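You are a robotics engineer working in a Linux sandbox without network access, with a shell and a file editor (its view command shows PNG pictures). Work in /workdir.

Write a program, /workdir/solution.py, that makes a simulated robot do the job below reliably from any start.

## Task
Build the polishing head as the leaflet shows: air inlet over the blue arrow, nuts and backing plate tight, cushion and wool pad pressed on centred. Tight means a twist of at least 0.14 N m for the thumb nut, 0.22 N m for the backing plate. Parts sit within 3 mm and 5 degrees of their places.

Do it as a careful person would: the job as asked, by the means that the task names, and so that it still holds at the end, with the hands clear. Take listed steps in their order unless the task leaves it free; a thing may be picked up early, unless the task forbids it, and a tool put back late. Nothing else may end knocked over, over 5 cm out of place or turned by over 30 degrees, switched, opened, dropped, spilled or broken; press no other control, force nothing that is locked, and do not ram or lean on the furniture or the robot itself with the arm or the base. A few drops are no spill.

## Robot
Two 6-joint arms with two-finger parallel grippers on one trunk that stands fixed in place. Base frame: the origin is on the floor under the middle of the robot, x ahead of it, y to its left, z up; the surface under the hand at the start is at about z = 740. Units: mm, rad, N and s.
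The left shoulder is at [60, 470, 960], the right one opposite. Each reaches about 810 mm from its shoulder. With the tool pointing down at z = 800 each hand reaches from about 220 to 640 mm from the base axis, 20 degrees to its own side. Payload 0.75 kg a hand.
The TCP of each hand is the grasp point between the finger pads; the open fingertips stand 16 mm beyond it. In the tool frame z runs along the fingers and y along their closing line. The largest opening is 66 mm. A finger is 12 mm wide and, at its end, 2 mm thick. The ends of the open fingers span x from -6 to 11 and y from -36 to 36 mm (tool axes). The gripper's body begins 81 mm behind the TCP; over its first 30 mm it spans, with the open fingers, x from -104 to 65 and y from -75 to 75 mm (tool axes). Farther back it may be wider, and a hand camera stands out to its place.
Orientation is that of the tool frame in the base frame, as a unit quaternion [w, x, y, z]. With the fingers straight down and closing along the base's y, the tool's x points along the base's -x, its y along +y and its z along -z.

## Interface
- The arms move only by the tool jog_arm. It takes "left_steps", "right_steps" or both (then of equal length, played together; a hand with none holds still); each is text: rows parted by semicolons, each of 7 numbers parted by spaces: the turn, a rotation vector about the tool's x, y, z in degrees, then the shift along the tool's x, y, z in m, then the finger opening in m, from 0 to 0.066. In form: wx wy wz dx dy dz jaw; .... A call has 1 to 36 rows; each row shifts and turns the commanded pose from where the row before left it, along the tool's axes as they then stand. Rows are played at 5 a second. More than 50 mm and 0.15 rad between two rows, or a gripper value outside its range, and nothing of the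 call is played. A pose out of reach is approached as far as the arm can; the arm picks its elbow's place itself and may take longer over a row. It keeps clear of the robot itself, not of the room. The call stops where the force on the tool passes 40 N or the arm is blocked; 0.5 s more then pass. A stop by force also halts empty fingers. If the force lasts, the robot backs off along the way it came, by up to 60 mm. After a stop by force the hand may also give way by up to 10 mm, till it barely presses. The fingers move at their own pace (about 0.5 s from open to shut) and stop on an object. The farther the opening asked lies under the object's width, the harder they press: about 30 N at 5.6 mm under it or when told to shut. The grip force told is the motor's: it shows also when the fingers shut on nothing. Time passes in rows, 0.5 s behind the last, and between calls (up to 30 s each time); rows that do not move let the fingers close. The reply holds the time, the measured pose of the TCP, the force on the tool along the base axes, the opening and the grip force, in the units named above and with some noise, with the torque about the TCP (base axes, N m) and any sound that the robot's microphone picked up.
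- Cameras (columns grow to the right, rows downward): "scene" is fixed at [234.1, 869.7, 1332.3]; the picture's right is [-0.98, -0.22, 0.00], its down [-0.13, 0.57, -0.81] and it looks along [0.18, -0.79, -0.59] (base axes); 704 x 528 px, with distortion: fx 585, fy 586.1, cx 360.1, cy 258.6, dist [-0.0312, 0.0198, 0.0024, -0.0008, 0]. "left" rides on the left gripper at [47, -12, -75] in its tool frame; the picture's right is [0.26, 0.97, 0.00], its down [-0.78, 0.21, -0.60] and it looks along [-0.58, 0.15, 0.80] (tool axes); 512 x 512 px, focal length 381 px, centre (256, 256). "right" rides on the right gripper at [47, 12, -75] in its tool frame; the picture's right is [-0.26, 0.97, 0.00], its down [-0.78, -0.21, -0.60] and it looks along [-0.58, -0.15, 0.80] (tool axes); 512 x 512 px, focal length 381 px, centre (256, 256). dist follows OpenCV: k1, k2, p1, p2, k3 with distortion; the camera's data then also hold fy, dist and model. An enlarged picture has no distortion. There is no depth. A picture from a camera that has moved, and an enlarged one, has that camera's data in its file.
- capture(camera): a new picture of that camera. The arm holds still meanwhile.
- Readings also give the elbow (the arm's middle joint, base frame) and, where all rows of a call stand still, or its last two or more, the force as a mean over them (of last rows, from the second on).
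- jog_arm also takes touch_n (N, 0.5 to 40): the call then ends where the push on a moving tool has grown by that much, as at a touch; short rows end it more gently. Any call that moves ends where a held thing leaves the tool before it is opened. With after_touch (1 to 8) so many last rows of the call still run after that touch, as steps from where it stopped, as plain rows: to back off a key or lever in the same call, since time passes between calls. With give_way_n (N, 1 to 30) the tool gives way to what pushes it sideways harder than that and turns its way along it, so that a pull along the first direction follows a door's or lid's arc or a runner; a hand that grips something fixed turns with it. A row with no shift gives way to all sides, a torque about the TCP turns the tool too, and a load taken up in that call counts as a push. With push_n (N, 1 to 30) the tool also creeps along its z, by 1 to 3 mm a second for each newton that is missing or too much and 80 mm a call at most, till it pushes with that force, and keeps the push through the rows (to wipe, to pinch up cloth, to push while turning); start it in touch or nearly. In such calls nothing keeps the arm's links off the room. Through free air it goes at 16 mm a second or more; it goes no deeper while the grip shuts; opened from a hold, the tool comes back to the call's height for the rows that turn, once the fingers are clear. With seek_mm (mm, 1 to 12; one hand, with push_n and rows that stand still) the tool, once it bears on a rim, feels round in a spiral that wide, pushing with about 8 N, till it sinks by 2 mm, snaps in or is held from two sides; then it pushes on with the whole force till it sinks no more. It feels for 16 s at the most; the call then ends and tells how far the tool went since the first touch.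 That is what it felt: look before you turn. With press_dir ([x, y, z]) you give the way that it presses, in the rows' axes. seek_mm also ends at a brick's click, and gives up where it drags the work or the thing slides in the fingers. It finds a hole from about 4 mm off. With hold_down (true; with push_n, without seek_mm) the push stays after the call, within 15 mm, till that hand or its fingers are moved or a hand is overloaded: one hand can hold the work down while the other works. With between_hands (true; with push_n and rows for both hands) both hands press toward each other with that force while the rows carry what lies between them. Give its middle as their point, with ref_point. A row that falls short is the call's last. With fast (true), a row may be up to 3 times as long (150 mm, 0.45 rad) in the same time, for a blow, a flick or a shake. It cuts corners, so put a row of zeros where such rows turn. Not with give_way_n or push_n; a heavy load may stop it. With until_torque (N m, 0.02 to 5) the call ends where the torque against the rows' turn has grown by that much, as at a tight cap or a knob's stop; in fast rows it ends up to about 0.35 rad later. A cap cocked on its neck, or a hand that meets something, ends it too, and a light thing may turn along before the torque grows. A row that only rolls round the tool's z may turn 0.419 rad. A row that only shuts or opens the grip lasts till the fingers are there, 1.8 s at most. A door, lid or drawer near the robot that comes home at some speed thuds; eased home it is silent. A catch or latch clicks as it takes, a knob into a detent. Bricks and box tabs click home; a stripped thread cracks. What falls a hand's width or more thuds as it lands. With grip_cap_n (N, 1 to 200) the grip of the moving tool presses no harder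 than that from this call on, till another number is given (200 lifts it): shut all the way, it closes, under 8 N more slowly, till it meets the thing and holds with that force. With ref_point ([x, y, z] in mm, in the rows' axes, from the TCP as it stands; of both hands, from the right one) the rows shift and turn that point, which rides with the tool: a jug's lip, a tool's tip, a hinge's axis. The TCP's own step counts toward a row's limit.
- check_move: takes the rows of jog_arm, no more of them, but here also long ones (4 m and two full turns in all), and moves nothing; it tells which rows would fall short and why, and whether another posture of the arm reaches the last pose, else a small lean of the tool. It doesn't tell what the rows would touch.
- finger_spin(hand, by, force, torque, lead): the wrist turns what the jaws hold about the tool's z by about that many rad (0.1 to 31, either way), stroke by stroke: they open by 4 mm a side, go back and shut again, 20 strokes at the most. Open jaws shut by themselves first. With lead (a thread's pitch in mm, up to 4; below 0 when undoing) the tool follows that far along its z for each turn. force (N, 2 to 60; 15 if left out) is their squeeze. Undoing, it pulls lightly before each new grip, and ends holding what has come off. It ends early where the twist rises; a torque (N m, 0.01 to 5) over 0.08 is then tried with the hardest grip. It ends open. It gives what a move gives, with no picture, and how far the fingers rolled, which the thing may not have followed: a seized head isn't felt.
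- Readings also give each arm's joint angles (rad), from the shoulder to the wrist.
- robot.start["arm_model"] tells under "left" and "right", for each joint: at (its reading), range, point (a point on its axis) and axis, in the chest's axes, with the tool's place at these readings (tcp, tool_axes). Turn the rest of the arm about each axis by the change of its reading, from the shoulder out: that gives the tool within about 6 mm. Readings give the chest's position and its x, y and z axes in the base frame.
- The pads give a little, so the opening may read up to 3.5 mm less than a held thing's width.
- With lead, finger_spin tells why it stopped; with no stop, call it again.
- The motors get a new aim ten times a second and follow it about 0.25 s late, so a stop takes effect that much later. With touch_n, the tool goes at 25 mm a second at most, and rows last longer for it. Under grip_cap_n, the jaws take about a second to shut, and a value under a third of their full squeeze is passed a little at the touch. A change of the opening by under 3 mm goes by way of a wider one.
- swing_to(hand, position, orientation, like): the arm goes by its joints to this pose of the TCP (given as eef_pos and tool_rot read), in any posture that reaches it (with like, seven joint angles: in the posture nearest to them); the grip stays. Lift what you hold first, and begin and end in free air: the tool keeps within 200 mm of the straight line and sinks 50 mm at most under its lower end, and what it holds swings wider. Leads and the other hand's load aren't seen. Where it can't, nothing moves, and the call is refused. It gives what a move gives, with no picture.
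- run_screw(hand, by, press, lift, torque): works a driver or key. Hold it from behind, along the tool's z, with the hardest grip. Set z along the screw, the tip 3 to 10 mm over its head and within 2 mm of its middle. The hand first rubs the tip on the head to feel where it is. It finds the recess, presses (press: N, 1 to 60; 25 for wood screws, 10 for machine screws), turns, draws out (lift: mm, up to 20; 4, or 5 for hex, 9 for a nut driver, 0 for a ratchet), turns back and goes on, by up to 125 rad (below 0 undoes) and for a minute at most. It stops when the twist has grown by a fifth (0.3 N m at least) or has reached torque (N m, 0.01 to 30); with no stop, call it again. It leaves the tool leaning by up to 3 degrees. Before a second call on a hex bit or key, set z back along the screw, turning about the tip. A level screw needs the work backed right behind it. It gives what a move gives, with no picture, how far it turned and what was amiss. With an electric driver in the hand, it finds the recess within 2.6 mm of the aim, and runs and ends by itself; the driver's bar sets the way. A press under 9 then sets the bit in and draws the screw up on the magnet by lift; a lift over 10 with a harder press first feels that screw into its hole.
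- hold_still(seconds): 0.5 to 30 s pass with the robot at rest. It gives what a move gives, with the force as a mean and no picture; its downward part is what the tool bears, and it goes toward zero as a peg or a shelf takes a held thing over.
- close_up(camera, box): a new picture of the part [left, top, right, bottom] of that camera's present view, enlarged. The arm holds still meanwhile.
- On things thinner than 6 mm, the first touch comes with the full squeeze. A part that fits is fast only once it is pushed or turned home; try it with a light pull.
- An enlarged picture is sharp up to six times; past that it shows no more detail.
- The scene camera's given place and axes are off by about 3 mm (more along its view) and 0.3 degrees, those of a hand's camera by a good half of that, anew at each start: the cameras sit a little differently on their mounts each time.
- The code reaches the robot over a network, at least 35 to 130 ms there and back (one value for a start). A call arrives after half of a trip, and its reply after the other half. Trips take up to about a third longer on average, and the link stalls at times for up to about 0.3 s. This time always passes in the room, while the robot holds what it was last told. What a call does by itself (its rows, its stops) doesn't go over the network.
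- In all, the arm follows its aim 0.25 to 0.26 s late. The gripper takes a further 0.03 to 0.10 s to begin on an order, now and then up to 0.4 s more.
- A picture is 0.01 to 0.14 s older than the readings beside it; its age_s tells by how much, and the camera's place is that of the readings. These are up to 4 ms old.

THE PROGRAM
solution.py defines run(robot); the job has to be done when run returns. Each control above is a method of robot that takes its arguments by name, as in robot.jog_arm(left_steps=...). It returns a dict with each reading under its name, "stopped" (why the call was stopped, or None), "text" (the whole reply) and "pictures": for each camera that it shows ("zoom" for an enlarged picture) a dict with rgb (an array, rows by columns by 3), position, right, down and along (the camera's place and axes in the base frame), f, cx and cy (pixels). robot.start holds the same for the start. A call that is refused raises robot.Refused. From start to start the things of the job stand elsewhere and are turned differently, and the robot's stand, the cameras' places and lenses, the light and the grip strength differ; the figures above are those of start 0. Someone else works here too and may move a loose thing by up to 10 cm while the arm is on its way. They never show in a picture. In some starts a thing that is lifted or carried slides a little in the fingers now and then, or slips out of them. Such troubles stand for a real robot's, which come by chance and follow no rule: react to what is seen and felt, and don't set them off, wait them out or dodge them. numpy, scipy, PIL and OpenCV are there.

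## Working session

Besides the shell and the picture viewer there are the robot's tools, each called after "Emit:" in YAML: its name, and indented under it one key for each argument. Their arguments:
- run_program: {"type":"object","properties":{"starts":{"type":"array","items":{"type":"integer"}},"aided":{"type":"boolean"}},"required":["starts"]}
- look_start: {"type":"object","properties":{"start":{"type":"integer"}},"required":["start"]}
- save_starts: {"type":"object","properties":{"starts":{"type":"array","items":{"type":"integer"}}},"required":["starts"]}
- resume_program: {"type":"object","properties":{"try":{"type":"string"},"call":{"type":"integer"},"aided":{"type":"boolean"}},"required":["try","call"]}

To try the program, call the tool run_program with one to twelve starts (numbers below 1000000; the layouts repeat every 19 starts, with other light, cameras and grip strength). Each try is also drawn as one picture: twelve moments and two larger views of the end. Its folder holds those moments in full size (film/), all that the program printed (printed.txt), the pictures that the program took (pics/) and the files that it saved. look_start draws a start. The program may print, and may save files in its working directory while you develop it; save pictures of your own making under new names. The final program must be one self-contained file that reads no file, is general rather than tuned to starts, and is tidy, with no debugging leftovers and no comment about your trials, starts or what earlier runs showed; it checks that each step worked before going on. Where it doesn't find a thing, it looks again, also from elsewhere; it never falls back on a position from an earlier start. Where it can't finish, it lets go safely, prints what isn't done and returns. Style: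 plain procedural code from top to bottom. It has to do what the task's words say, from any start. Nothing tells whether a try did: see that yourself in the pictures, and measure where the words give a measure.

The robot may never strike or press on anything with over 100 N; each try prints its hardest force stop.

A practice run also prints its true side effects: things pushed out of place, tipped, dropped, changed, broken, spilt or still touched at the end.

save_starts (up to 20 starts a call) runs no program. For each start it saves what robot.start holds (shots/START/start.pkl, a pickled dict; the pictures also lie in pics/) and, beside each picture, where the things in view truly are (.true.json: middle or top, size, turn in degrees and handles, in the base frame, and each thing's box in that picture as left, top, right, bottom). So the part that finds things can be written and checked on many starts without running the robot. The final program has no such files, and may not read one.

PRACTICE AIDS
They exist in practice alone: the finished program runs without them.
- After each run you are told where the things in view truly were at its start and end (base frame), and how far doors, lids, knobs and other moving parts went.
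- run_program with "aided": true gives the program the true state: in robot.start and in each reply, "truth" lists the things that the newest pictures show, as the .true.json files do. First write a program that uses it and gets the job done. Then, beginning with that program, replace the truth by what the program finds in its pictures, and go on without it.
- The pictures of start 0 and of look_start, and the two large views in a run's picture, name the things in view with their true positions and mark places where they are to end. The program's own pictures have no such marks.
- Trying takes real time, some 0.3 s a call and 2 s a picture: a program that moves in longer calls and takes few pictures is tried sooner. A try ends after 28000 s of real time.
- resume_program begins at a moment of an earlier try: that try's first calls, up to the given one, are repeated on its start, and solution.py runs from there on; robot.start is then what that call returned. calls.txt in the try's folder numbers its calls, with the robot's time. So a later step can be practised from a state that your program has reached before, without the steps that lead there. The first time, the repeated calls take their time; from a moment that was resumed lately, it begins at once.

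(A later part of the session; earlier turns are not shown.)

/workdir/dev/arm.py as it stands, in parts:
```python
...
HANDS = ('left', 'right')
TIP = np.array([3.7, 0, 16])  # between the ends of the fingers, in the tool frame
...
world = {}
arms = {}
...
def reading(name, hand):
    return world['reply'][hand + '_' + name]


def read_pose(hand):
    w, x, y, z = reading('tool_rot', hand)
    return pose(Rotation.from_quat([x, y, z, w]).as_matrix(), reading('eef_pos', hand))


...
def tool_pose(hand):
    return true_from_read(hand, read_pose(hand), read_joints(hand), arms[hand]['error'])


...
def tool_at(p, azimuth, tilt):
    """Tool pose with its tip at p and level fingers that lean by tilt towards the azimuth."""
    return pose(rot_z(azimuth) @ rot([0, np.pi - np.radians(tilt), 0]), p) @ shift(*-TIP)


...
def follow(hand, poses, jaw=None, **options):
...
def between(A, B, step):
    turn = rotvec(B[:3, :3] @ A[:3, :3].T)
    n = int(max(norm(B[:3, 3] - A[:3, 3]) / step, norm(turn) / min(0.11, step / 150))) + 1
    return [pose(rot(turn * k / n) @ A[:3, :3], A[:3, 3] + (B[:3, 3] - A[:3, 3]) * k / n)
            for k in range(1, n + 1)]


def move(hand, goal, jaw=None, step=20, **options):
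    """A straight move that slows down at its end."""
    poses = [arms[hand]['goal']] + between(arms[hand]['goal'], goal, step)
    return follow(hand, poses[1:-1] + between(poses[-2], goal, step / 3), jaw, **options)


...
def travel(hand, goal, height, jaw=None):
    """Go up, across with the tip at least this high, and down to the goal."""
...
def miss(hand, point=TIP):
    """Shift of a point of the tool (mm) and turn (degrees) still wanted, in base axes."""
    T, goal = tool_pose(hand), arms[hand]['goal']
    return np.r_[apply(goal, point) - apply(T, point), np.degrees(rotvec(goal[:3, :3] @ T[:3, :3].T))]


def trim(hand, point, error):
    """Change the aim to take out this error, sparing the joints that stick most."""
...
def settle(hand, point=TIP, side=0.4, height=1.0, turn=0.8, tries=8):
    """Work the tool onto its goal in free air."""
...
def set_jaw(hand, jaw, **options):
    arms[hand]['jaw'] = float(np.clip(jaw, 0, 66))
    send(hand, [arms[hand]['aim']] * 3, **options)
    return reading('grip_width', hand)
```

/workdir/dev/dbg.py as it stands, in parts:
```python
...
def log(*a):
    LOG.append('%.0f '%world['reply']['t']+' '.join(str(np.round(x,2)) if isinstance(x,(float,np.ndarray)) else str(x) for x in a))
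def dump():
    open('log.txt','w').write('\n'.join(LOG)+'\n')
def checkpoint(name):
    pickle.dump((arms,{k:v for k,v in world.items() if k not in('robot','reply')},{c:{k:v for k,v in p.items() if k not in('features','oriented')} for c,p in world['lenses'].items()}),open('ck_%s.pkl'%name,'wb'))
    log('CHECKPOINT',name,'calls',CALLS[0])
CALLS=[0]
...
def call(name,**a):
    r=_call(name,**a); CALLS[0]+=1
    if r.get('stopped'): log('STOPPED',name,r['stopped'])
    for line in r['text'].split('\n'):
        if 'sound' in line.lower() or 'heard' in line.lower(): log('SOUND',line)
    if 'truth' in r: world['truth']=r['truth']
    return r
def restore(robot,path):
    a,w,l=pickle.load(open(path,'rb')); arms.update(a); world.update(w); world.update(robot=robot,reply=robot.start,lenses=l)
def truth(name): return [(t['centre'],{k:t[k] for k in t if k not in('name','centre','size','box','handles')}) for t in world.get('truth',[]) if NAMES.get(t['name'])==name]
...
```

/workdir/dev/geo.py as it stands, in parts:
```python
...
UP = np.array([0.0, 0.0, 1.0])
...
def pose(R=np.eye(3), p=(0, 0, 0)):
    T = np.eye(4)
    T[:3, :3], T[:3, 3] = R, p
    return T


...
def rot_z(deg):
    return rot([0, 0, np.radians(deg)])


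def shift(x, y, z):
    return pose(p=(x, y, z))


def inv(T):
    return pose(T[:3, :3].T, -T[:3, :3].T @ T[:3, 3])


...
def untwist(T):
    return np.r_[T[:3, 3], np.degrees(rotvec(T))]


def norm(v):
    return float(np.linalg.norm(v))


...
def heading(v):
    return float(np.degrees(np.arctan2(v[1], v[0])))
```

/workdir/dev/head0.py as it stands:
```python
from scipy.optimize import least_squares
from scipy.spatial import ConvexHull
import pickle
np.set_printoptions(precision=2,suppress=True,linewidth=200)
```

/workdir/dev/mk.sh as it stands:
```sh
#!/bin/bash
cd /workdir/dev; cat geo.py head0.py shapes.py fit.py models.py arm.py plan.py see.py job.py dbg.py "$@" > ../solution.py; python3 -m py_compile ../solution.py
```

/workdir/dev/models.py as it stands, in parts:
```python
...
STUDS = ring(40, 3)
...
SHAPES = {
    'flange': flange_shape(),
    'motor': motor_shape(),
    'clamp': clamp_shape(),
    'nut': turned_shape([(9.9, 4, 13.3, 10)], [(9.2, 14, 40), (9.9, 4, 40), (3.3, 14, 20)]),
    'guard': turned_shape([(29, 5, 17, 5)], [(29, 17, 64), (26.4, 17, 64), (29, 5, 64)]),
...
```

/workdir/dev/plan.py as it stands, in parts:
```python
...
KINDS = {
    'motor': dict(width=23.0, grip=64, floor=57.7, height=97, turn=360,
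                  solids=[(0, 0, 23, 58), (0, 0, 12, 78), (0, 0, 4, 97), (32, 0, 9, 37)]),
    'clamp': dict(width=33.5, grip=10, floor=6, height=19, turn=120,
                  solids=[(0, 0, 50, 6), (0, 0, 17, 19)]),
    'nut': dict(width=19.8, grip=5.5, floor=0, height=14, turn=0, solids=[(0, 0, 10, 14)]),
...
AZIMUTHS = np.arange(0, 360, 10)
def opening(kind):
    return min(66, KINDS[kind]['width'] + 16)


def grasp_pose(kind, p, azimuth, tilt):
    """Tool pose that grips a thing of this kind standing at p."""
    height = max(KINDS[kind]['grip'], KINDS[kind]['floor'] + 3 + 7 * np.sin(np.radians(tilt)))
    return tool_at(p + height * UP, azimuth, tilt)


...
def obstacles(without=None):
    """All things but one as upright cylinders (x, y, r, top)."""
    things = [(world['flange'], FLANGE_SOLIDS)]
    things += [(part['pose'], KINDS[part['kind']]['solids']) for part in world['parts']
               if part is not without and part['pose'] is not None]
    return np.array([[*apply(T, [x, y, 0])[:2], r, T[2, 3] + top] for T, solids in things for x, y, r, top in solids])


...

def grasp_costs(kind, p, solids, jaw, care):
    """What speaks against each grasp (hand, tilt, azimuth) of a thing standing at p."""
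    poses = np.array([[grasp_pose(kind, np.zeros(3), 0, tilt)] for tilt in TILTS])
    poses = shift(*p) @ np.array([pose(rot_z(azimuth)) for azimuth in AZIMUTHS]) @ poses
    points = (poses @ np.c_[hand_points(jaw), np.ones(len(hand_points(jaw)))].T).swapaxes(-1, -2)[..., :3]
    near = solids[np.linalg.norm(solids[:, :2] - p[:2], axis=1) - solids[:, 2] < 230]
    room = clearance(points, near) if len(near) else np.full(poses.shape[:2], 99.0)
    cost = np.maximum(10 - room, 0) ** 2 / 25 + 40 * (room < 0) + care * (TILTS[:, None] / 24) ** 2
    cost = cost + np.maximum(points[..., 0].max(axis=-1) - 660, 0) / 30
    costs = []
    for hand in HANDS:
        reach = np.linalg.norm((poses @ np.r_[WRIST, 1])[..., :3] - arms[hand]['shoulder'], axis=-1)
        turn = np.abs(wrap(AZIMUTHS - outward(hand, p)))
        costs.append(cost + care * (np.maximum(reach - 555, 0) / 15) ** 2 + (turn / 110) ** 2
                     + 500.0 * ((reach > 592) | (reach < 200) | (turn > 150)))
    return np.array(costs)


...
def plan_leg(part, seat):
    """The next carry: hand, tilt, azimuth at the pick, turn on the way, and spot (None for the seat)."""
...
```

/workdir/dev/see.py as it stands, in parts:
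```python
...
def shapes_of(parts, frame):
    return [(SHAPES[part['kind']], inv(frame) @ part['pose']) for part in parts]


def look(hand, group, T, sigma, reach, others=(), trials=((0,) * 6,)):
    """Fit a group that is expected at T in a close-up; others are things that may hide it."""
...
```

```bash
cd /workdir/runs/012_start4; cat log.txt | cut -c1-240
```

```text
  fit 1 0.61 n290 [ 0.37  0.54  0.86 -0.12 -0.47 -0.29]
  fit 2 0.90 n100 [ 0.43 -0.02 -0.87  0.23  0.27 -0.  ]
470 CHECK 0.9 [ 0.43 -0.02 -0.87  0.23  0.27 -0.  ] W [ 0.37  0.54  0.86 -0.12 -0.47 -0.29] [([469.0, 205.0, 821.0], {'yaw': -82.0, 'tilt': 0, 'foot_top_z': [814.0, 828.0]}), ([567.0, 81.0, 747.0], {'yaw': -134.0, 'tilt': 0, 'foot_top_z': [
472 [-0.01, 0.915, 0.404, -0.01] [0.572, 0.62, 0.0, 1.417, 0.005, 1.133, -1.74] [467.6, 206.3, 835.7] [-0.04, -0.1, 0.0]
473 [-0.01, 0.915, 0.404, -0.01] [0.572, 0.62, 0.0, 1.415, 0.005, 1.133, -1.74] [467.6, 206.3, 835.7] [-0.1, -0.04, 0.02]
474 [-0.01, 0.915, 0.404, -0.009] [0.572, 0.62, 0.0, 1.415, 0.005, 1.133, -1.74] [467.6, 206.3, 835.7] [-0.06, -0.08, -0.01]
475 [-0.01, 0.915, 0.404, -0.009] [0.572, 0.62, 0.0, 1.415, 0.005, 1.133, -1.74] [467.7, 206.3, 835.7] [-0.06, -0.07, 0.03]
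476 [-0.01, 0.915, 0.404, -0.009] [0.572, 0.62, 0.0, 1.415, 0.005, 1.133, -1.74] [467.7, 206.3, 835.7] [-0.04, -0.07, 0.01]
477 [-0.01, 0.915, 0.404, -0.009] [0.572, 0.62, 0.0, 1.415, 0.005, 1.133, -1.74] [467.7, 206.3, 835.7] [-0.07, -0.11, -0.01]
488 0 50 lag -13 tq 0.05 {'yaw': -91.0, 'tilt': 0, 'foot_top_z': [814.0, 828.0]} [([499.0, 171.0, 820.0], {'yaw': -90.0, 'tilt': 4, 'foot_top_z': [807.0, 834.0]})] {'stopped': None, 't': 488.4, "left joints allow a turn about the tool's z o
489 0 40 lag -4 tq 0.01 {'yaw': -101.0, 'tilt': 0, 'foot_top_z': [814.0, 828.0]} [([499.0, 171.0, 820.0], {'yaw': -90.0, 'tilt': 4, 'foot_top_z': [807.0, 834.0]})] {'stopped': None, 't': 489.4, "left joints allow a turn about the tool's z o
490 0 30 lag -11 tq 0.03 {'yaw': -111.0, 'tilt': 0, 'foot_top_z': [814.0, 828.0]} [([499.0, 171.0, 820.0], {'yaw': -89.0, 'tilt': 4, 'foot_top_z': [807.0, 834.0]})] {'stopped': None, 't': 490.4, "left joints allow a turn about the tool's z 
491 0 20 lag -11 tq 0.04 {'yaw': -121.0, 'tilt': 0, 'foot_top_z': [814.0, 828.0]} [([499.0, 171.0, 820.0], {'yaw': -89.0, 'tilt': 4, 'foot_top_z': [807.0, 834.0]})] {'stopped': None, 't': 491.4, "left joints allow a turn about the tool's z 
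492 0 10 lag -9 tq 0.05 {'yaw': -131.0, 'tilt': 0, 'foot_top_z': [814.0, 828.0]} [([499.0, 171.0, 820.0], {'yaw': -89.0, 'tilt': 4, 'foot_top_z': [807.0, 834.0]})] {'stopped': None, 't': 492.4, "left joints allow a turn about the tool's z o
493 0 0 lag -14 tq 0.03 {'yaw': -141.0, 'tilt': 0, 'foot_top_z': [814.0, 828.0]} [([499.0, 171.0, 821.0], {'yaw': -89.0, 'tilt': 4, 'foot_top_z': [806.0, 835.0]})] {'stopped': None, 't': 493.3, "left joints allow a turn about the tool's z o
494 0 -10 lag -11 tq 0.04 {'yaw': -151.0, 'tilt': 0, 'foot_top_z': [814.0, 828.0]} [([499.0, 171.0, 821.0], {'yaw': -89.0, 'tilt': 5, 'foot_top_z': [806.0, 835.0]})] {'stopped': None, 't': 494.3, "left joints allow a turn about the tool's z
495 0 -20 lag -9 tq 0.05 {'yaw': -161.0, 'tilt': 0, 'foot_top_z': [814.0, 828.0]} [([499.0, 171.0, 821.0], {'yaw': -89.0, 'tilt': 5, 'foot_top_z': [806.0, 835.0]})] {'stopped': None, 't': 495.3, "left joints allow a turn about the tool's z 
496 0 -30 lag -11 tq 0.04 {'yaw': -171.0, 'tilt': 0, 'foot_top_z': [814.0, 828.0]} [([499.0, 171.0, 821.0], {'yaw': -89.0, 'tilt': 5, 'foot_top_z': [806.0, 835.0]})] {'stopped': None, 't': 496.3, "left joints allow a turn about the tool's z
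497 0 -40 lag -16 tq 0.06 {'yaw': 180.0, 'tilt': 0, 'foot_top_z': [814.0, 828.0]} [([499.0, 171.0, 821.0], {'yaw': -89.0, 'tilt': 5, 'foot_top_z': [806.0, 835.0]})] {'stopped': None, 't': 497.3, "left joints allow a turn about the tool's z 
498 0 -50 lag -15 tq 0.08 {'yaw': 169.0, 'tilt': 0, 'foot_top_z': [814.0, 828.0]} [([499.0, 171.0, 821.0], {'yaw': -89.0, 'tilt': 5, 'foot_top_z': [806.0, 836.0]})] {'stopped': None, 't': 498.2, "left joints allow a turn about the tool's z 
499 0 -60 lag -16 tq 0.06 {'yaw': 160.0, 'tilt': 0, 'foot_top_z': [814.0, 828.0]} [([499.0, 171.0, 821.0], {'yaw': -89.0, 'tilt': 5, 'foot_top_z': [806.0, 836.0]})] {'stopped': None, 't': 499.2, "left joints allow a turn about the tool's z 
500 0 -70 lag -13 tq 0.03 {'yaw': 149.0, 'tilt': 0, 'foot_top_z': [814.0, 828.0]} [([499.0, 171.0, 821.0], {'yaw': -89.0, 'tilt': 5, 'foot_top_z': [806.0, 836.0]})] {'stopped': None, 't': 500.2, "left joints allow a turn about the tool's z 
501 0 -80 lag -17 tq 0.08 {'yaw': 140.0, 'tilt': 0, 'foot_top_z': [814.0, 828.0]} [([499.0, 171.0, 821.0], {'yaw': -90.0, 'tilt': 5, 'foot_top_z': [806.0, 836.0]})] {'stopped': None, 't': 501.2, "left joints allow a turn about the tool's z 
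502 0 -90 lag -18 tq 0.1 {'yaw': 130.0, 'tilt': 0, 'foot_top_z': [814.0, 828.0]} [([499.0, 171.0, 821.0], {'yaw': -90.0, 'tilt': 6, 'foot_top_z': [806.0, 836.0]})] {'stopped': None, 't': 502.2, "left joints allow a turn about the tool's z o
503 0 -100 lag -20 tq 0.12 {'yaw': 120.0, 'tilt': 0, 'foot_top_z': [814.0, 828.0]} [([499.0, 171.0, 821.0], {'yaw': -90.0, 'tilt': 6, 'foot_top_z': [806.0, 837.0]})] {'stopped': None, 't': 503.2, "left joints allow a turn about the tool's z
520 1 50 lag -18 tq 0.09 {'yaw': 110.0, 'tilt': 0, 'foot_top_z': [814.0, 828.0]} [([499.0, 171.0, 821.0], {'yaw': -90.0, 'tilt': 6, 'foot_top_z': [806.0, 837.0]})] {'stopped': None, 't': 520.0, "left joints allow a turn about the tool's z o
521 1 40 lag -16 tq 0.09 {'yaw': 100.0, 'tilt': 0, 'foot_top_z': [814.0, 828.0]} [([499.0, 171.0, 821.0], {'yaw': -90.0, 'tilt': 6, 'foot_top_z': [806.0, 837.0]})] {'stopped': None, 't': 520.9, "left joints allow a turn about the tool's z o
522 1 30 lag -17 tq 0.15 {'yaw': 91.0, 'tilt': 0, 'foot_top_z': [814.0, 828.0]} [([500.0, 171.0, 821.0], {'yaw': -90.0, 'tilt': 6, 'foot_top_z': [805.0, 837.0]})] {'stopped': None, 't': 521.9, "left joints allow a turn about the tool's z of
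523 1 20 lag -19 tq 0.1 {'yaw': 81.0, 'tilt': 0, 'foot_top_z': [814.0, 828.0]} [([500.0, 171.0, 822.0], {'yaw': -90.0, 'tilt': 7, 'foot_top_z': [805.0, 838.0]})] {'stopped': None, 't': 522.9, "left joints allow a turn about the tool's z of"
524 1 10 lag -11 tq 0.14 {'yaw': 70.0, 'tilt': 0, 'foot_top_z': [814.0, 828.0]} [([500.0, 171.0, 822.0], {'yaw': -90.0, 'tilt': 7, 'foot_top_z': [805.0, 838.0]})] {'stopped': None, 't': 523.9, "left joints allow a turn about the tool's z of
525 1 0 lag -10 tq 0.11 {'yaw': 60.0, 'tilt': 0, 'foot_top_z': [814.0, 828.0]} [([499.0, 171.0, 822.0], {'yaw': -90.0, 'tilt': 7, 'foot_top_z': [805.0, 838.0]})] {'stopped': None, 't': 524.9, "left joints allow a turn about the tool's z of"
526 1 -10 lag -20 tq 0.11 {'yaw': 51.0, 'tilt': 0, 'foot_top_z': [814.0, 828.0]} [([500.0, 171.0, 822.0], {'yaw': -90.0, 'tilt': 7, 'foot_top_z': [805.0, 838.0]})] {'stopped': None, 't': 525.9, "left joints allow a turn about the tool's z o
527 1 -20 lag -20 tq 0.16 {'yaw': 41.0, 'tilt': 0, 'foot_top_z': [814.0, 828.0]} [([500.0, 171.0, 822.0], {'yaw': -90.0, 'tilt': 7, 'foot_top_z': [805.0, 838.0]})] {'stopped': None, 't': 526.9, "left joints allow a turn about the tool's z o
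528 1 -30 lag -22 tq 0.14 {'yaw': 31.0, 'tilt': 0, 'foot_top_z': [813.0, 828.0]} [([500.0, 171.0, 822.0], {'yaw': -90.0, 'tilt': 7, 'foot_top_z': [805.0, 839.0]})] {'stopped': None, 't': 527.9, "left joints allow a turn about the tool's z o
529 1 -40 lag -20 tq 0.12 {'yaw': 21.0, 'tilt': 0, 'foot_top_z': [813.0, 827.0]} [([500.0, 171.0, 822.0], {'yaw': -90.0, 'tilt': 7, 'foot_top_z': [805.0, 839.0]})] {'stopped': None, 't': 528.9, "left joints allow a turn about the tool's z o
530 1 -50 lag -15 tq 0.07 {'yaw': 11.0, 'tilt': 0, 'foot_top_z': [813.0, 827.0]} [([499.0, 171.0, 822.0], {'yaw': -90.0, 'tilt': 7, 'foot_top_z': [805.0, 839.0]})] {'stopped': None, 't': 530.0, "left joints allow a turn about the tool's z o
531 1 -60 lag -20 tq 0.1 {'yaw': 2.0, 'tilt': 0, 'foot_top_z': [813.0, 827.0]} [([500.0, 171.0, 822.0], {'yaw': -90.0, 'tilt': 7, 'foot_top_z': [805.0, 839.0]})] {'stopped': None, 't': 531.0, "left joints allow a turn about the tool's z of"
532 1 -70 lag -22 tq 0.17 {'yaw': -6.0, 'tilt': 0, 'foot_top_z': [813.0, 827.0]} [([500.0, 171.0, 822.0], {'yaw': -90.0, 'tilt': 8, 'foot_top_z': [805.0, 839.0]})] {'stopped': None, 't': 532.0, "left joints allow a turn about the tool's z o
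533 1 -80 lag -17 tq 0.11 {'yaw': -10.0, 'tilt': 0, 'foot_top_z': [813.0, 827.0]} [([500.0, 171.0, 822.0], {'yaw': -90.0, 'tilt': 8, 'foot_top_z': [805.0, 839.0]})] {'stopped': None, 't': 533.0, "left joints allow a turn about the tool's z 
534 1 -90 lag -19 tq 0.1 {'yaw': -16.0, 'tilt': 0, 'foot_top_z': [813.0, 827.0]} [([500.0, 171.0, 822.0], {'yaw': -90.0, 'tilt': 8, 'foot_top_z': [805.0, 840.0]})] {'stopped': None, 't': 534.0, "left joints allow a turn about the tool's z o
535 1 -100 lag -21 tq 0.12 {'yaw': -25.0, 'tilt': 0, 'foot_top_z': [813.0, 827.0]} [([499.0, 171.0, 822.0], {'yaw': -90.0, 'tilt': 8, 'foot_top_z': [805.0, 840.0]})] {'stopped': None, 't': 535.1, "left joints allow a turn about the tool's z
548 2 50 lag -26 tq 0.18 {'yaw': -38.0, 'tilt': 0, 'foot_top_z': [813.0, 827.0]} [([499.0, 171.0, 822.0], {'yaw': -90.0, 'tilt': 8, 'foot_top_z': [804.0, 840.0]})] {'stopped': None, 't': 547.5, "left joints allow a turn about the tool's z o
548 2 40 lag -23 tq 0.2 {'yaw': -47.0, 'tilt': 0, 'foot_top_z': [813.0, 827.0]} [([499.0, 171.0, 822.0], {'yaw': -90.0, 'tilt': 8, 'foot_top_z': [804.0, 841.0]})] {'stopped': None, 't': 548.4, "left joints allow a turn about the tool's z of
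549 2 30 lag -22 tq 0.2 {'yaw': -57.0, 'tilt': 0, 'foot_top_z': [813.0, 827.0]} [([499.0, 171.0, 823.0], {'yaw': -90.0, 'tilt': 9, 'foot_top_z': [804.0, 841.0]})] {'stopped': None, 't': 549.4, "left joints allow a turn about the tool's z of
550 2 20 lag -20 tq 0.16 {'yaw': -66.0, 'tilt': 0, 'foot_top_z': [813.0, 827.0]} [([499.0, 171.0, 823.0], {'yaw': -90.0, 'tilt': 9, 'foot_top_z': [804.0, 841.0]})] {'stopped': None, 't': 550.4, "left joints allow a turn about the tool's z o
551 2 10 lag -24 tq 0.13 {'yaw': -70.0, 'tilt': 0, 'foot_top_z': [813.0, 827.0]} [([499.0, 171.0, 823.0], {'yaw': -90.0, 'tilt': 9, 'foot_top_z': [804.0, 841.0]})] {'stopped': None, 't': 551.4, "left joints allow a turn about the tool's z o
552 2 0 lag -24 tq 0.15 {'yaw': -70.0, 'tilt': 0, 'foot_top_z': [813.0, 827.0]} [([499.0, 171.0, 823.0], {'yaw': -90.0, 'tilt': 9, 'foot_top_z': [804.0, 841.0]})] {'stopped': None, 't': 552.4, "left joints allow a turn about the tool's z of
553 2 -10 lag -42 tq 0.39 {'yaw': -70.0, 'tilt': 0, 'foot_top_z': [813.0, 827.0]} [([500.0, 171.0, 823.0], {'yaw': -90.0, 'tilt': 9, 'foot_top_z': [804.0, 841.0]})] {'stopped': None, 't': 553.4, "left joints allow a turn about the tool's z 
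554 2 -20 lag -32 tq 0.2 {'yaw': -70.0, 'tilt': 0, 'foot_top_z': [813.0, 827.0]} [([500.0, 171.0, 823.0], {'yaw': -90.0, 'tilt': 9, 'foot_top_z': [804.0, 841.0]})] {'stopped': None, 't': 554.3, "left joints allow a turn about the tool's z o
555 2 -30 lag -20 tq 0.13 {'yaw': -70.0, 'tilt': 0, 'foot_top_z': [813.0, 827.0]} [([500.0, 171.0, 823.0], {'yaw': -90.0, 'tilt': 9, 'foot_top_z': [804.0, 841.0]})] {'stopped': None, 't': 555.3, "left joints allow a turn about the tool's z 
556 2 -40 lag -30 tq 0.24 {'yaw': -70.0, 'tilt': 0, 'foot_top_z': [813.0, 827.0]} [([500.0, 171.0, 823.0], {'yaw': -90.0, 'tilt': 9, 'foot_top_z': [804.0, 841.0]})] {'stopped': None, 't': 556.3, "left joints allow a turn about the tool's z 
557 2 -50 lag -40 tq 0.33 {'yaw': -70.0, 'tilt': 0, 'foot_top_z': [813.0, 827.0]} [([500.0, 171.0, 823.0], {'yaw': -90.0, 'tilt': 9, 'foot_top_z': [804.0, 841.0]})] {'stopped': None, 't': 557.3, "left joints allow a turn about the tool's z 
558 2 -60 lag -28 tq 0.18 {'yaw': -70.0, 'tilt': 0, 'foot_top_z': [813.0, 827.0]} [([500.0, 171.0, 822.0], {'yaw': -90.0, 'tilt': 9, 'foot_top_z': [804.0, 841.0]})] {'stopped': None, 't': 558.3, "left joints allow a turn about the tool's z 
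559 2 -70 lag -13 tq 0.12 {'yaw': -70.0, 'tilt': 0, 'foot_top_z': [813.0, 827.0]} [([500.0, 171.0, 822.0], {'yaw': -90.0, 'tilt': 9, 'foot_top_z': [804.0, 841.0]})] {'stopped': None, 't': 559.2, "left joints allow a turn about the tool's z 
560 2 -80 lag -48 tq 0.33 {'yaw': -70.0, 'tilt': 0, 'foot_top_z': [813.0, 827.0]} [([500.0, 171.0, 822.0], {'yaw': -90.0, 'tilt': 9, 'foot_top_z': [804.0, 841.0]})] {'stopped': None, 't': 560.2, "left joints allow a turn about the tool's z 
561 2 -90 lag -41 tq 0.24 {'yaw': -70.0, 'tilt': 0, 'foot_top_z': [813.0, 827.0]} [([500.0, 171.0, 822.0], {'yaw': -90.0, 'tilt': 9, 'foot_top_z': [804.0, 841.0]})] {'stopped': None, 't': 561.2, "left joints allow a turn about the tool's z 
562 2 -100 lag -19 tq 0.2 {'yaw': -70.0, 'tilt': 0, 'foot_top_z': [813.0, 827.0]} [([500.0, 171.0, 822.0], {'yaw': -90.0, 'tilt': 9, 'foot_top_z': [804.0, 841.0]})] {'stopped': None, 't': 562.2, "left joints allow a turn about the tool's z 
```

```bash
cd /workdir/dev
cat > job.py <<'E'

# ---------------------------------------------------------------- picking and placing

ON_TABLE = [10, 10, 0.7, 0.3, 0.3, 10]


def raised(T, height):
    return shift(0, 0, height) @ T


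def safe_height(kind=None):
    """Height of the fingertips at which they, and what they hold, pass over everything."""
    return obstacles()[:, 3].max() + 25 + (KINDS[kind]['grip'] + 5 if kind else 0)


def park(hand):
    side = arms[hand]['side']
    travel(hand, tool_at([230, side * 690, world['chest'][2] + 40], side * 50, 0), world['chest'][2], 66)


def use(hand):
    """Make this hand the working one, with the other out of its way."""
    if world.get('working') not in (None, hand):
        park(world['working'])
    world['working'] = hand


def scenery(without=None):
    parts = [part for part in world['parts'] if part is not without and part['pose'] is not None]
    return [(SHAPES['flange'], world['flange'])] + shapes_of(parts, np.eye(4))


def built(without=None):
    parts = [part for part in world['parts'] if part['seated'] and part is not without]
    return [(SHAPES['flange'], np.eye(4))] + shapes_of(parts, world['flange'])


def step_to(hand, T, point):
    trim(hand, point, miss(hand, point) * [1, 1, 0.5, 1, 1, 1])
    follow(hand, [T])


def pick(part, leg):
    hand, kind = leg['hand'], part['kind']
    shape, data = SHAPES[kind], KINDS[kind]
    above = data['height'] - data['grip']
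    travel(hand, raised(grasp_pose(kind, part['pose'][:3, 3], leg['azimuth'], leg['tilt']), above + 25),
           safe_height(), opening(kind))
    call('hold_still', seconds=0.5)
    part['pose'], score = look(hand, [(shape, np.eye(4))], part['pose'], ON_TABLE, 10, scenery(part))
    grasp = grasp_pose(kind, part['pose'][:3, 3], leg['azimuth'], leg['tilt'])
    move(hand, raised(grasp, above + 6), step=10)
    log('hover', miss(hand))
    settle(hand, side=1.5, height=3, turn=1.5, tries=4)
    for T in between(arms[hand]['goal'], grasp, 8):
        step_to(hand, T, TIP)
    settle(hand, side=1.2, height=1.2, turn=1.2, tries=4)
    log('grasp', miss(hand))
    width = set_jaw(hand, 0)
    log('width', width, reading('gripper_force', hand), miss(hand))
    held = inv(tool_pose(hand)) @ part['pose']
    move(hand, raised(grasp, 25), step=10)
    call('hold_still', seconds=0.5)
    seen, score = look(hand, [(shape, np.eye(4))], tool_pose(hand) @ held, [3, 3, 3, 4, 4, 4], 3)
    log('lifted', reading('grip_width', hand), untwist(inv(held) @ inv(tool_pose(hand)) @ seen))
    return inv(tool_pose(hand)) @ seen


def set_down(hand, held, goal, entry, push=6):
    """Lower the held part onto the tool pose goal until it bears; tells how far over it it came to rest."""
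    point, forces = held[:3, 3], []
    height = (arms[hand]['goal'] @ held)[2, 3] - (goal @ held)[2, 3]
    while height > -6 - push:
        error = miss(hand, point)
        gap = height - error[2] - entry
        height -= 0.5 if 0 < gap < 3.5 and norm(error[:2]) > 0.6 else 1.5 if gap < 8 else 3
        step_to(hand, raised(goal, height), point)
        forces.append(reading('force', hand)[2])
        log('   low', height, miss(hand, point), reading('force', hand))
        if len(forces) > 3 and forces[-1] > np.median(forces[1:8]) + push:
            break
    return height - miss(hand, point)[2]


def line_up(hand, part, held, seat):
    """Look at the held part and at the work; gives the hold and the tool pose that seats the part."""
    shape = SHAPES[part['kind']]
    call('hold_still', seconds=0.5)
    seen, score = look(hand, [(shape, np.eye(4))], tool_pose(hand) @ held, [2, 2, 2, 3, 3, 3], 3)
    held = inv(tool_pose(hand)) @ seen
    W, score = look(hand, built(), world['flange'], [3, 3, 3, 0.4, 0.4, 0.5], 4, [(shape, seen)])
    log('lineup', untwist(inv(W @ seat) @ seen))
    return held, W @ seat @ inv(held)


def inspect(hand, part, seat):
    """How the part truly lies, as a twist from its seat on the work."""
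    shape = SHAPES[part['kind']]
    call('hold_still', seconds=0.5)
    W, score = look(hand, built(part), world['flange'], [3, 3, 3, 0.4, 0.4, 0.5], 4, [(shape, world['flange'] @ seat)])
    seen, score = look(hand, [(shape, np.eye(4))], W @ seat, [3, 3, 5, 3, 3, 3], 5, [(s, W @ A) for s, A in built(part)])
    log('inspect', score, untwist(inv(W @ seat) @ seen), truth(part['kind']))
    return untwist(inv(W @ seat) @ seen), seen


# ---------------------------------------------------------------- screwing

def plan_strokes(part):
    """Hand, tilt and the two azimuths between which the fingers can swing round the part."""
    kind, p = part['kind'], part['pose'][:3, 3]
    costs = grasp_costs(kind, p, obstacles(part), KINDS[kind]['width'] + 7, 1.0, 0)
    best = None
    for (hand, tilt, first), _ in np.ndenumerate(costs):
        run = np.maximum.accumulate(np.roll(costs[hand, tilt], -first))[3:22]
        worth = run + 450 / AZIMUTHS[3:22] + (HANDS[hand] != world['working'])
        if best is None or worth.min() < best[0]:
            best = worth.min(), HANDS[hand], TILTS[tilt], AZIMUTHS[first], AZIMUTHS[first] + AZIMUTHS[3 + worth.argmin()]
    log('strokes', best)
    return best[1:]


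def swing(hand, kind, p, tilt, start, end, drop=0.0):
    n = int(abs(end - start) / (7 - tilt / 10)) + 1
    follow(hand, [grasp_pose(kind, p - k * drop * UP, start + k * (end - start), tilt)
                  for k in np.linspace(0, 1, n + 1)[1:]])


def twist_felt(hand):
    return abs(np.dot(reading('torque', hand), read_pose(hand)[:3, 2]))
E
python3 - <<'E'
s=open('plan.py').read()
s=s.replace("def grasp_costs(kind, p, solids, jaw, care):","def grasp_costs(kind, p, solids, jaw, care, margin=10):")
s=s.replace("cost = np.maximum(10 - room, 0) ** 2 / 25 + 40 * (room < 0) + care","cost = np.maximum(margin - room, 0) ** 2 / 25 + 10 * np.clip(margin / 5 - 2 - room, 0, 9) + care")
open('plan.py','w').write(s)
E
cat > e_common.py <<'E'
def carry(part,seat,entry,push=6):
    while True:
        leg=plan_leg(part,world['flange']@seat); log(leg); h=leg['hand']; k=part['kind']; use(h)
        held=pick(part,leg); S=world['flange']@seat; yaw=heading(part['pose'][:3,0])+leg['turn']
        if leg['spot'] is None: break
        S=pose(rot_z(yaw),leg['spot']); travel(h,raised(S@inv(held),12),safe_height(k))
        log('down',set_down(h,held,S@inv(held),-20,4)); part['pose']=S; set_jaw(h,opening(k))
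    if KINDS[k]['turn']: S=S@pose(rot_z(KINDS[k]['turn']*round((yaw-heading(S[:3,0]))/KINDS[k]['turn'])))
    else: S=pose(rot_z(yaw),S[:3,3])
    seat=inv(world['flange'])@S
    travel(h,raised(S@inv(held),entry+15),safe_height(k))
    held,goal=line_up(h,part,held,seat)
    move(h,raised(goal,entry+12),step=10)
    log('down',set_down(h,held,goal,entry,push)); e,seen=inspect(h,part,seat)
    move(h,raised(arms[h]['goal'],-miss(h)[2]),step=10)
    set_jaw(h,KINDS[k]['width']+8); move(h,raised(arms[h]['goal'],KINDS[k]['height']-KINDS[k]['grip']+12),step=8)
    e,seen=inspect(h,part,seat); part.update(pose=S,seated=True); return e
def run(robot):
    try: main(robot)
    finally: dump()
E
cat > e10.py <<'E'
def run_down(part,seat,gap):
    h,tilt,lo,hi=plan_strokes(part); use(h); k=part['kind']; jaw=KINDS[k]['width']+7; mid=(lo+hi)/2
    travel(h,raised(grasp_pose(k,part['pose'][:3,3],hi,tilt),20),safe_height(),jaw)
    for _ in range(5):
        e,seen=inspect(h,part,inv(world['flange'])@part['pose']); part['pose']=raised(part['pose'],e[2]); p=seen[:3,3].copy()
        left=360*(part['pose'][2,3]-(world['flange']@seat)[2,3]-gap); log('left',left)
        if left<60: break
        left=left if left<900 else left-450
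        for T in between(arms[h]['goal'],grasp_pose(k,p,hi,tilt),6): step_to(h,T,TIP)
        while left>1:
            settle(h,side=1.2,height=1.2,turn=2,tries=3); e0=miss(h); w=set_jaw(h,0); d=min(left,hi-lo)
            swing(h,k,p,tilt,hi,hi-d,d/360); p[2]-=d/360; left-=d; part['pose']=raised(part['pose'],-d/360)
            e1=miss(h); F=reading('force',h); tq=twist_felt(h); y1=[t[1]['yaw'] for t in truth('nut') if norm(np.array(t[0][:2])-p[:2])<9]
            set_jaw(h,jaw); swing(h,k,p,tilt,hi-d,hi); 
            log('stroke',e0[:3],w,e1[:3],F,tq,'back',miss(h)[:3],y1,[(t[1]['yaw'],t[1]['foot_top_z'][0]) for t in truth('nut') if norm(np.array(t[0][:2])-p[:2])<9])
    move(h,raised(arms[h]['goal'],20),step=8)
def main(robot):
    restore(robot,'/workdir/runs/009_start4/ck_clamp.pkl'); CALLS[0]=144; world['working']='left'
    global TILTS
    world['parts'][0]['pose']=world['flange']@pose(rot_z(180),[0,0,11]); world['parts'][1]['pose']=world['flange']@shift(0,0,68.7)
    nuts=[p for p in world['parts'] if p['kind']=='nut']
    for part,s in zip(nuts,STUDS):
        log('E',carry(part,shift(*s,80.7),6.3))
    checkpoint('nuts')
    for part,s,t in zip(nuts,STUDS,(24,0,12)):
        TILTS=np.array([t]); run_down(part,shift(*s,74.7),0.2)
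    checkpoint('down')
E
./mk.sh e_common.py e10.py
```

```text
(no output)
```

Emit:
resume_program:
  try: "009_start4"
  call: 144
  aided: true

```text
start 4: the program ran to its end; ended at 1531 s after 567 calls; force stops 1, the hardest at 45 N; side effects: none; picture: runs/013_start4/film.png
truly, at the start (base frame, mm): air motor middle [346.0, 194.0, 788.0], turned 13.0 degrees; clamp flange middle [421.0, 434.0, 749.0], turned -58.0 degrees; splash guard middle [611.0, 218.0, 748.0], turned -133.0 degrees; thumb nut middle [381.0, 115.0, 747.0], turned -173.0 degrees; thumb nut middle [567.0, 81.0, 747.0], turned -134.0 degrees; thumb nut middle [431.0, -15.0, 747.0], turned -107.0 degrees; backing plate middle [545.0, 339.0, 755.0], turned -9.0 degrees; foam cushion middle [573.0, 3.0, 746.0], turned 57.0 degrees; small wool pad middle [472.0, -115.0, 749.0], turned 2.0 degrees; mounting flange middle [490.0, 170.0, 786.0], turned -90.0 degrees
truly, at the end (base frame, mm): air motor middle [426.0, 201.0, 809.0], turned -60.0 degrees; clamp flange middle [442.0, 210.0, 828.0], turned -60.0 degrees; splash guard middle [611.0, 218.0, 748.0], turned -133.0 degrees; thumb nut middle [467.0, 225.0, 835.0], turned -88.0 degrees; thumb nut middle [622.0, -75.0, 750.0], turned -24.0 degrees; thumb nut middle [433.0, 165.0, 838.0], turned -167.0 degrees; backing plate middle [545.0, 339.0, 755.0], turned -9.0 degrees; foam cushion middle [573.0, 3.0, 746.0], turned 57.0 degrees; small wool pad middle [472.0, -115.0, 749.0], turned 2.0 degrees; mounting flange middle [433.0, 205.0, 796.0], turned -60.0 degrees; leaflet middle [774.0, 162.0, 873.0], turned -91.0 degrees; test amplifier middle [555.0, -885.0, 790.0], turned -90.0 degrees
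```

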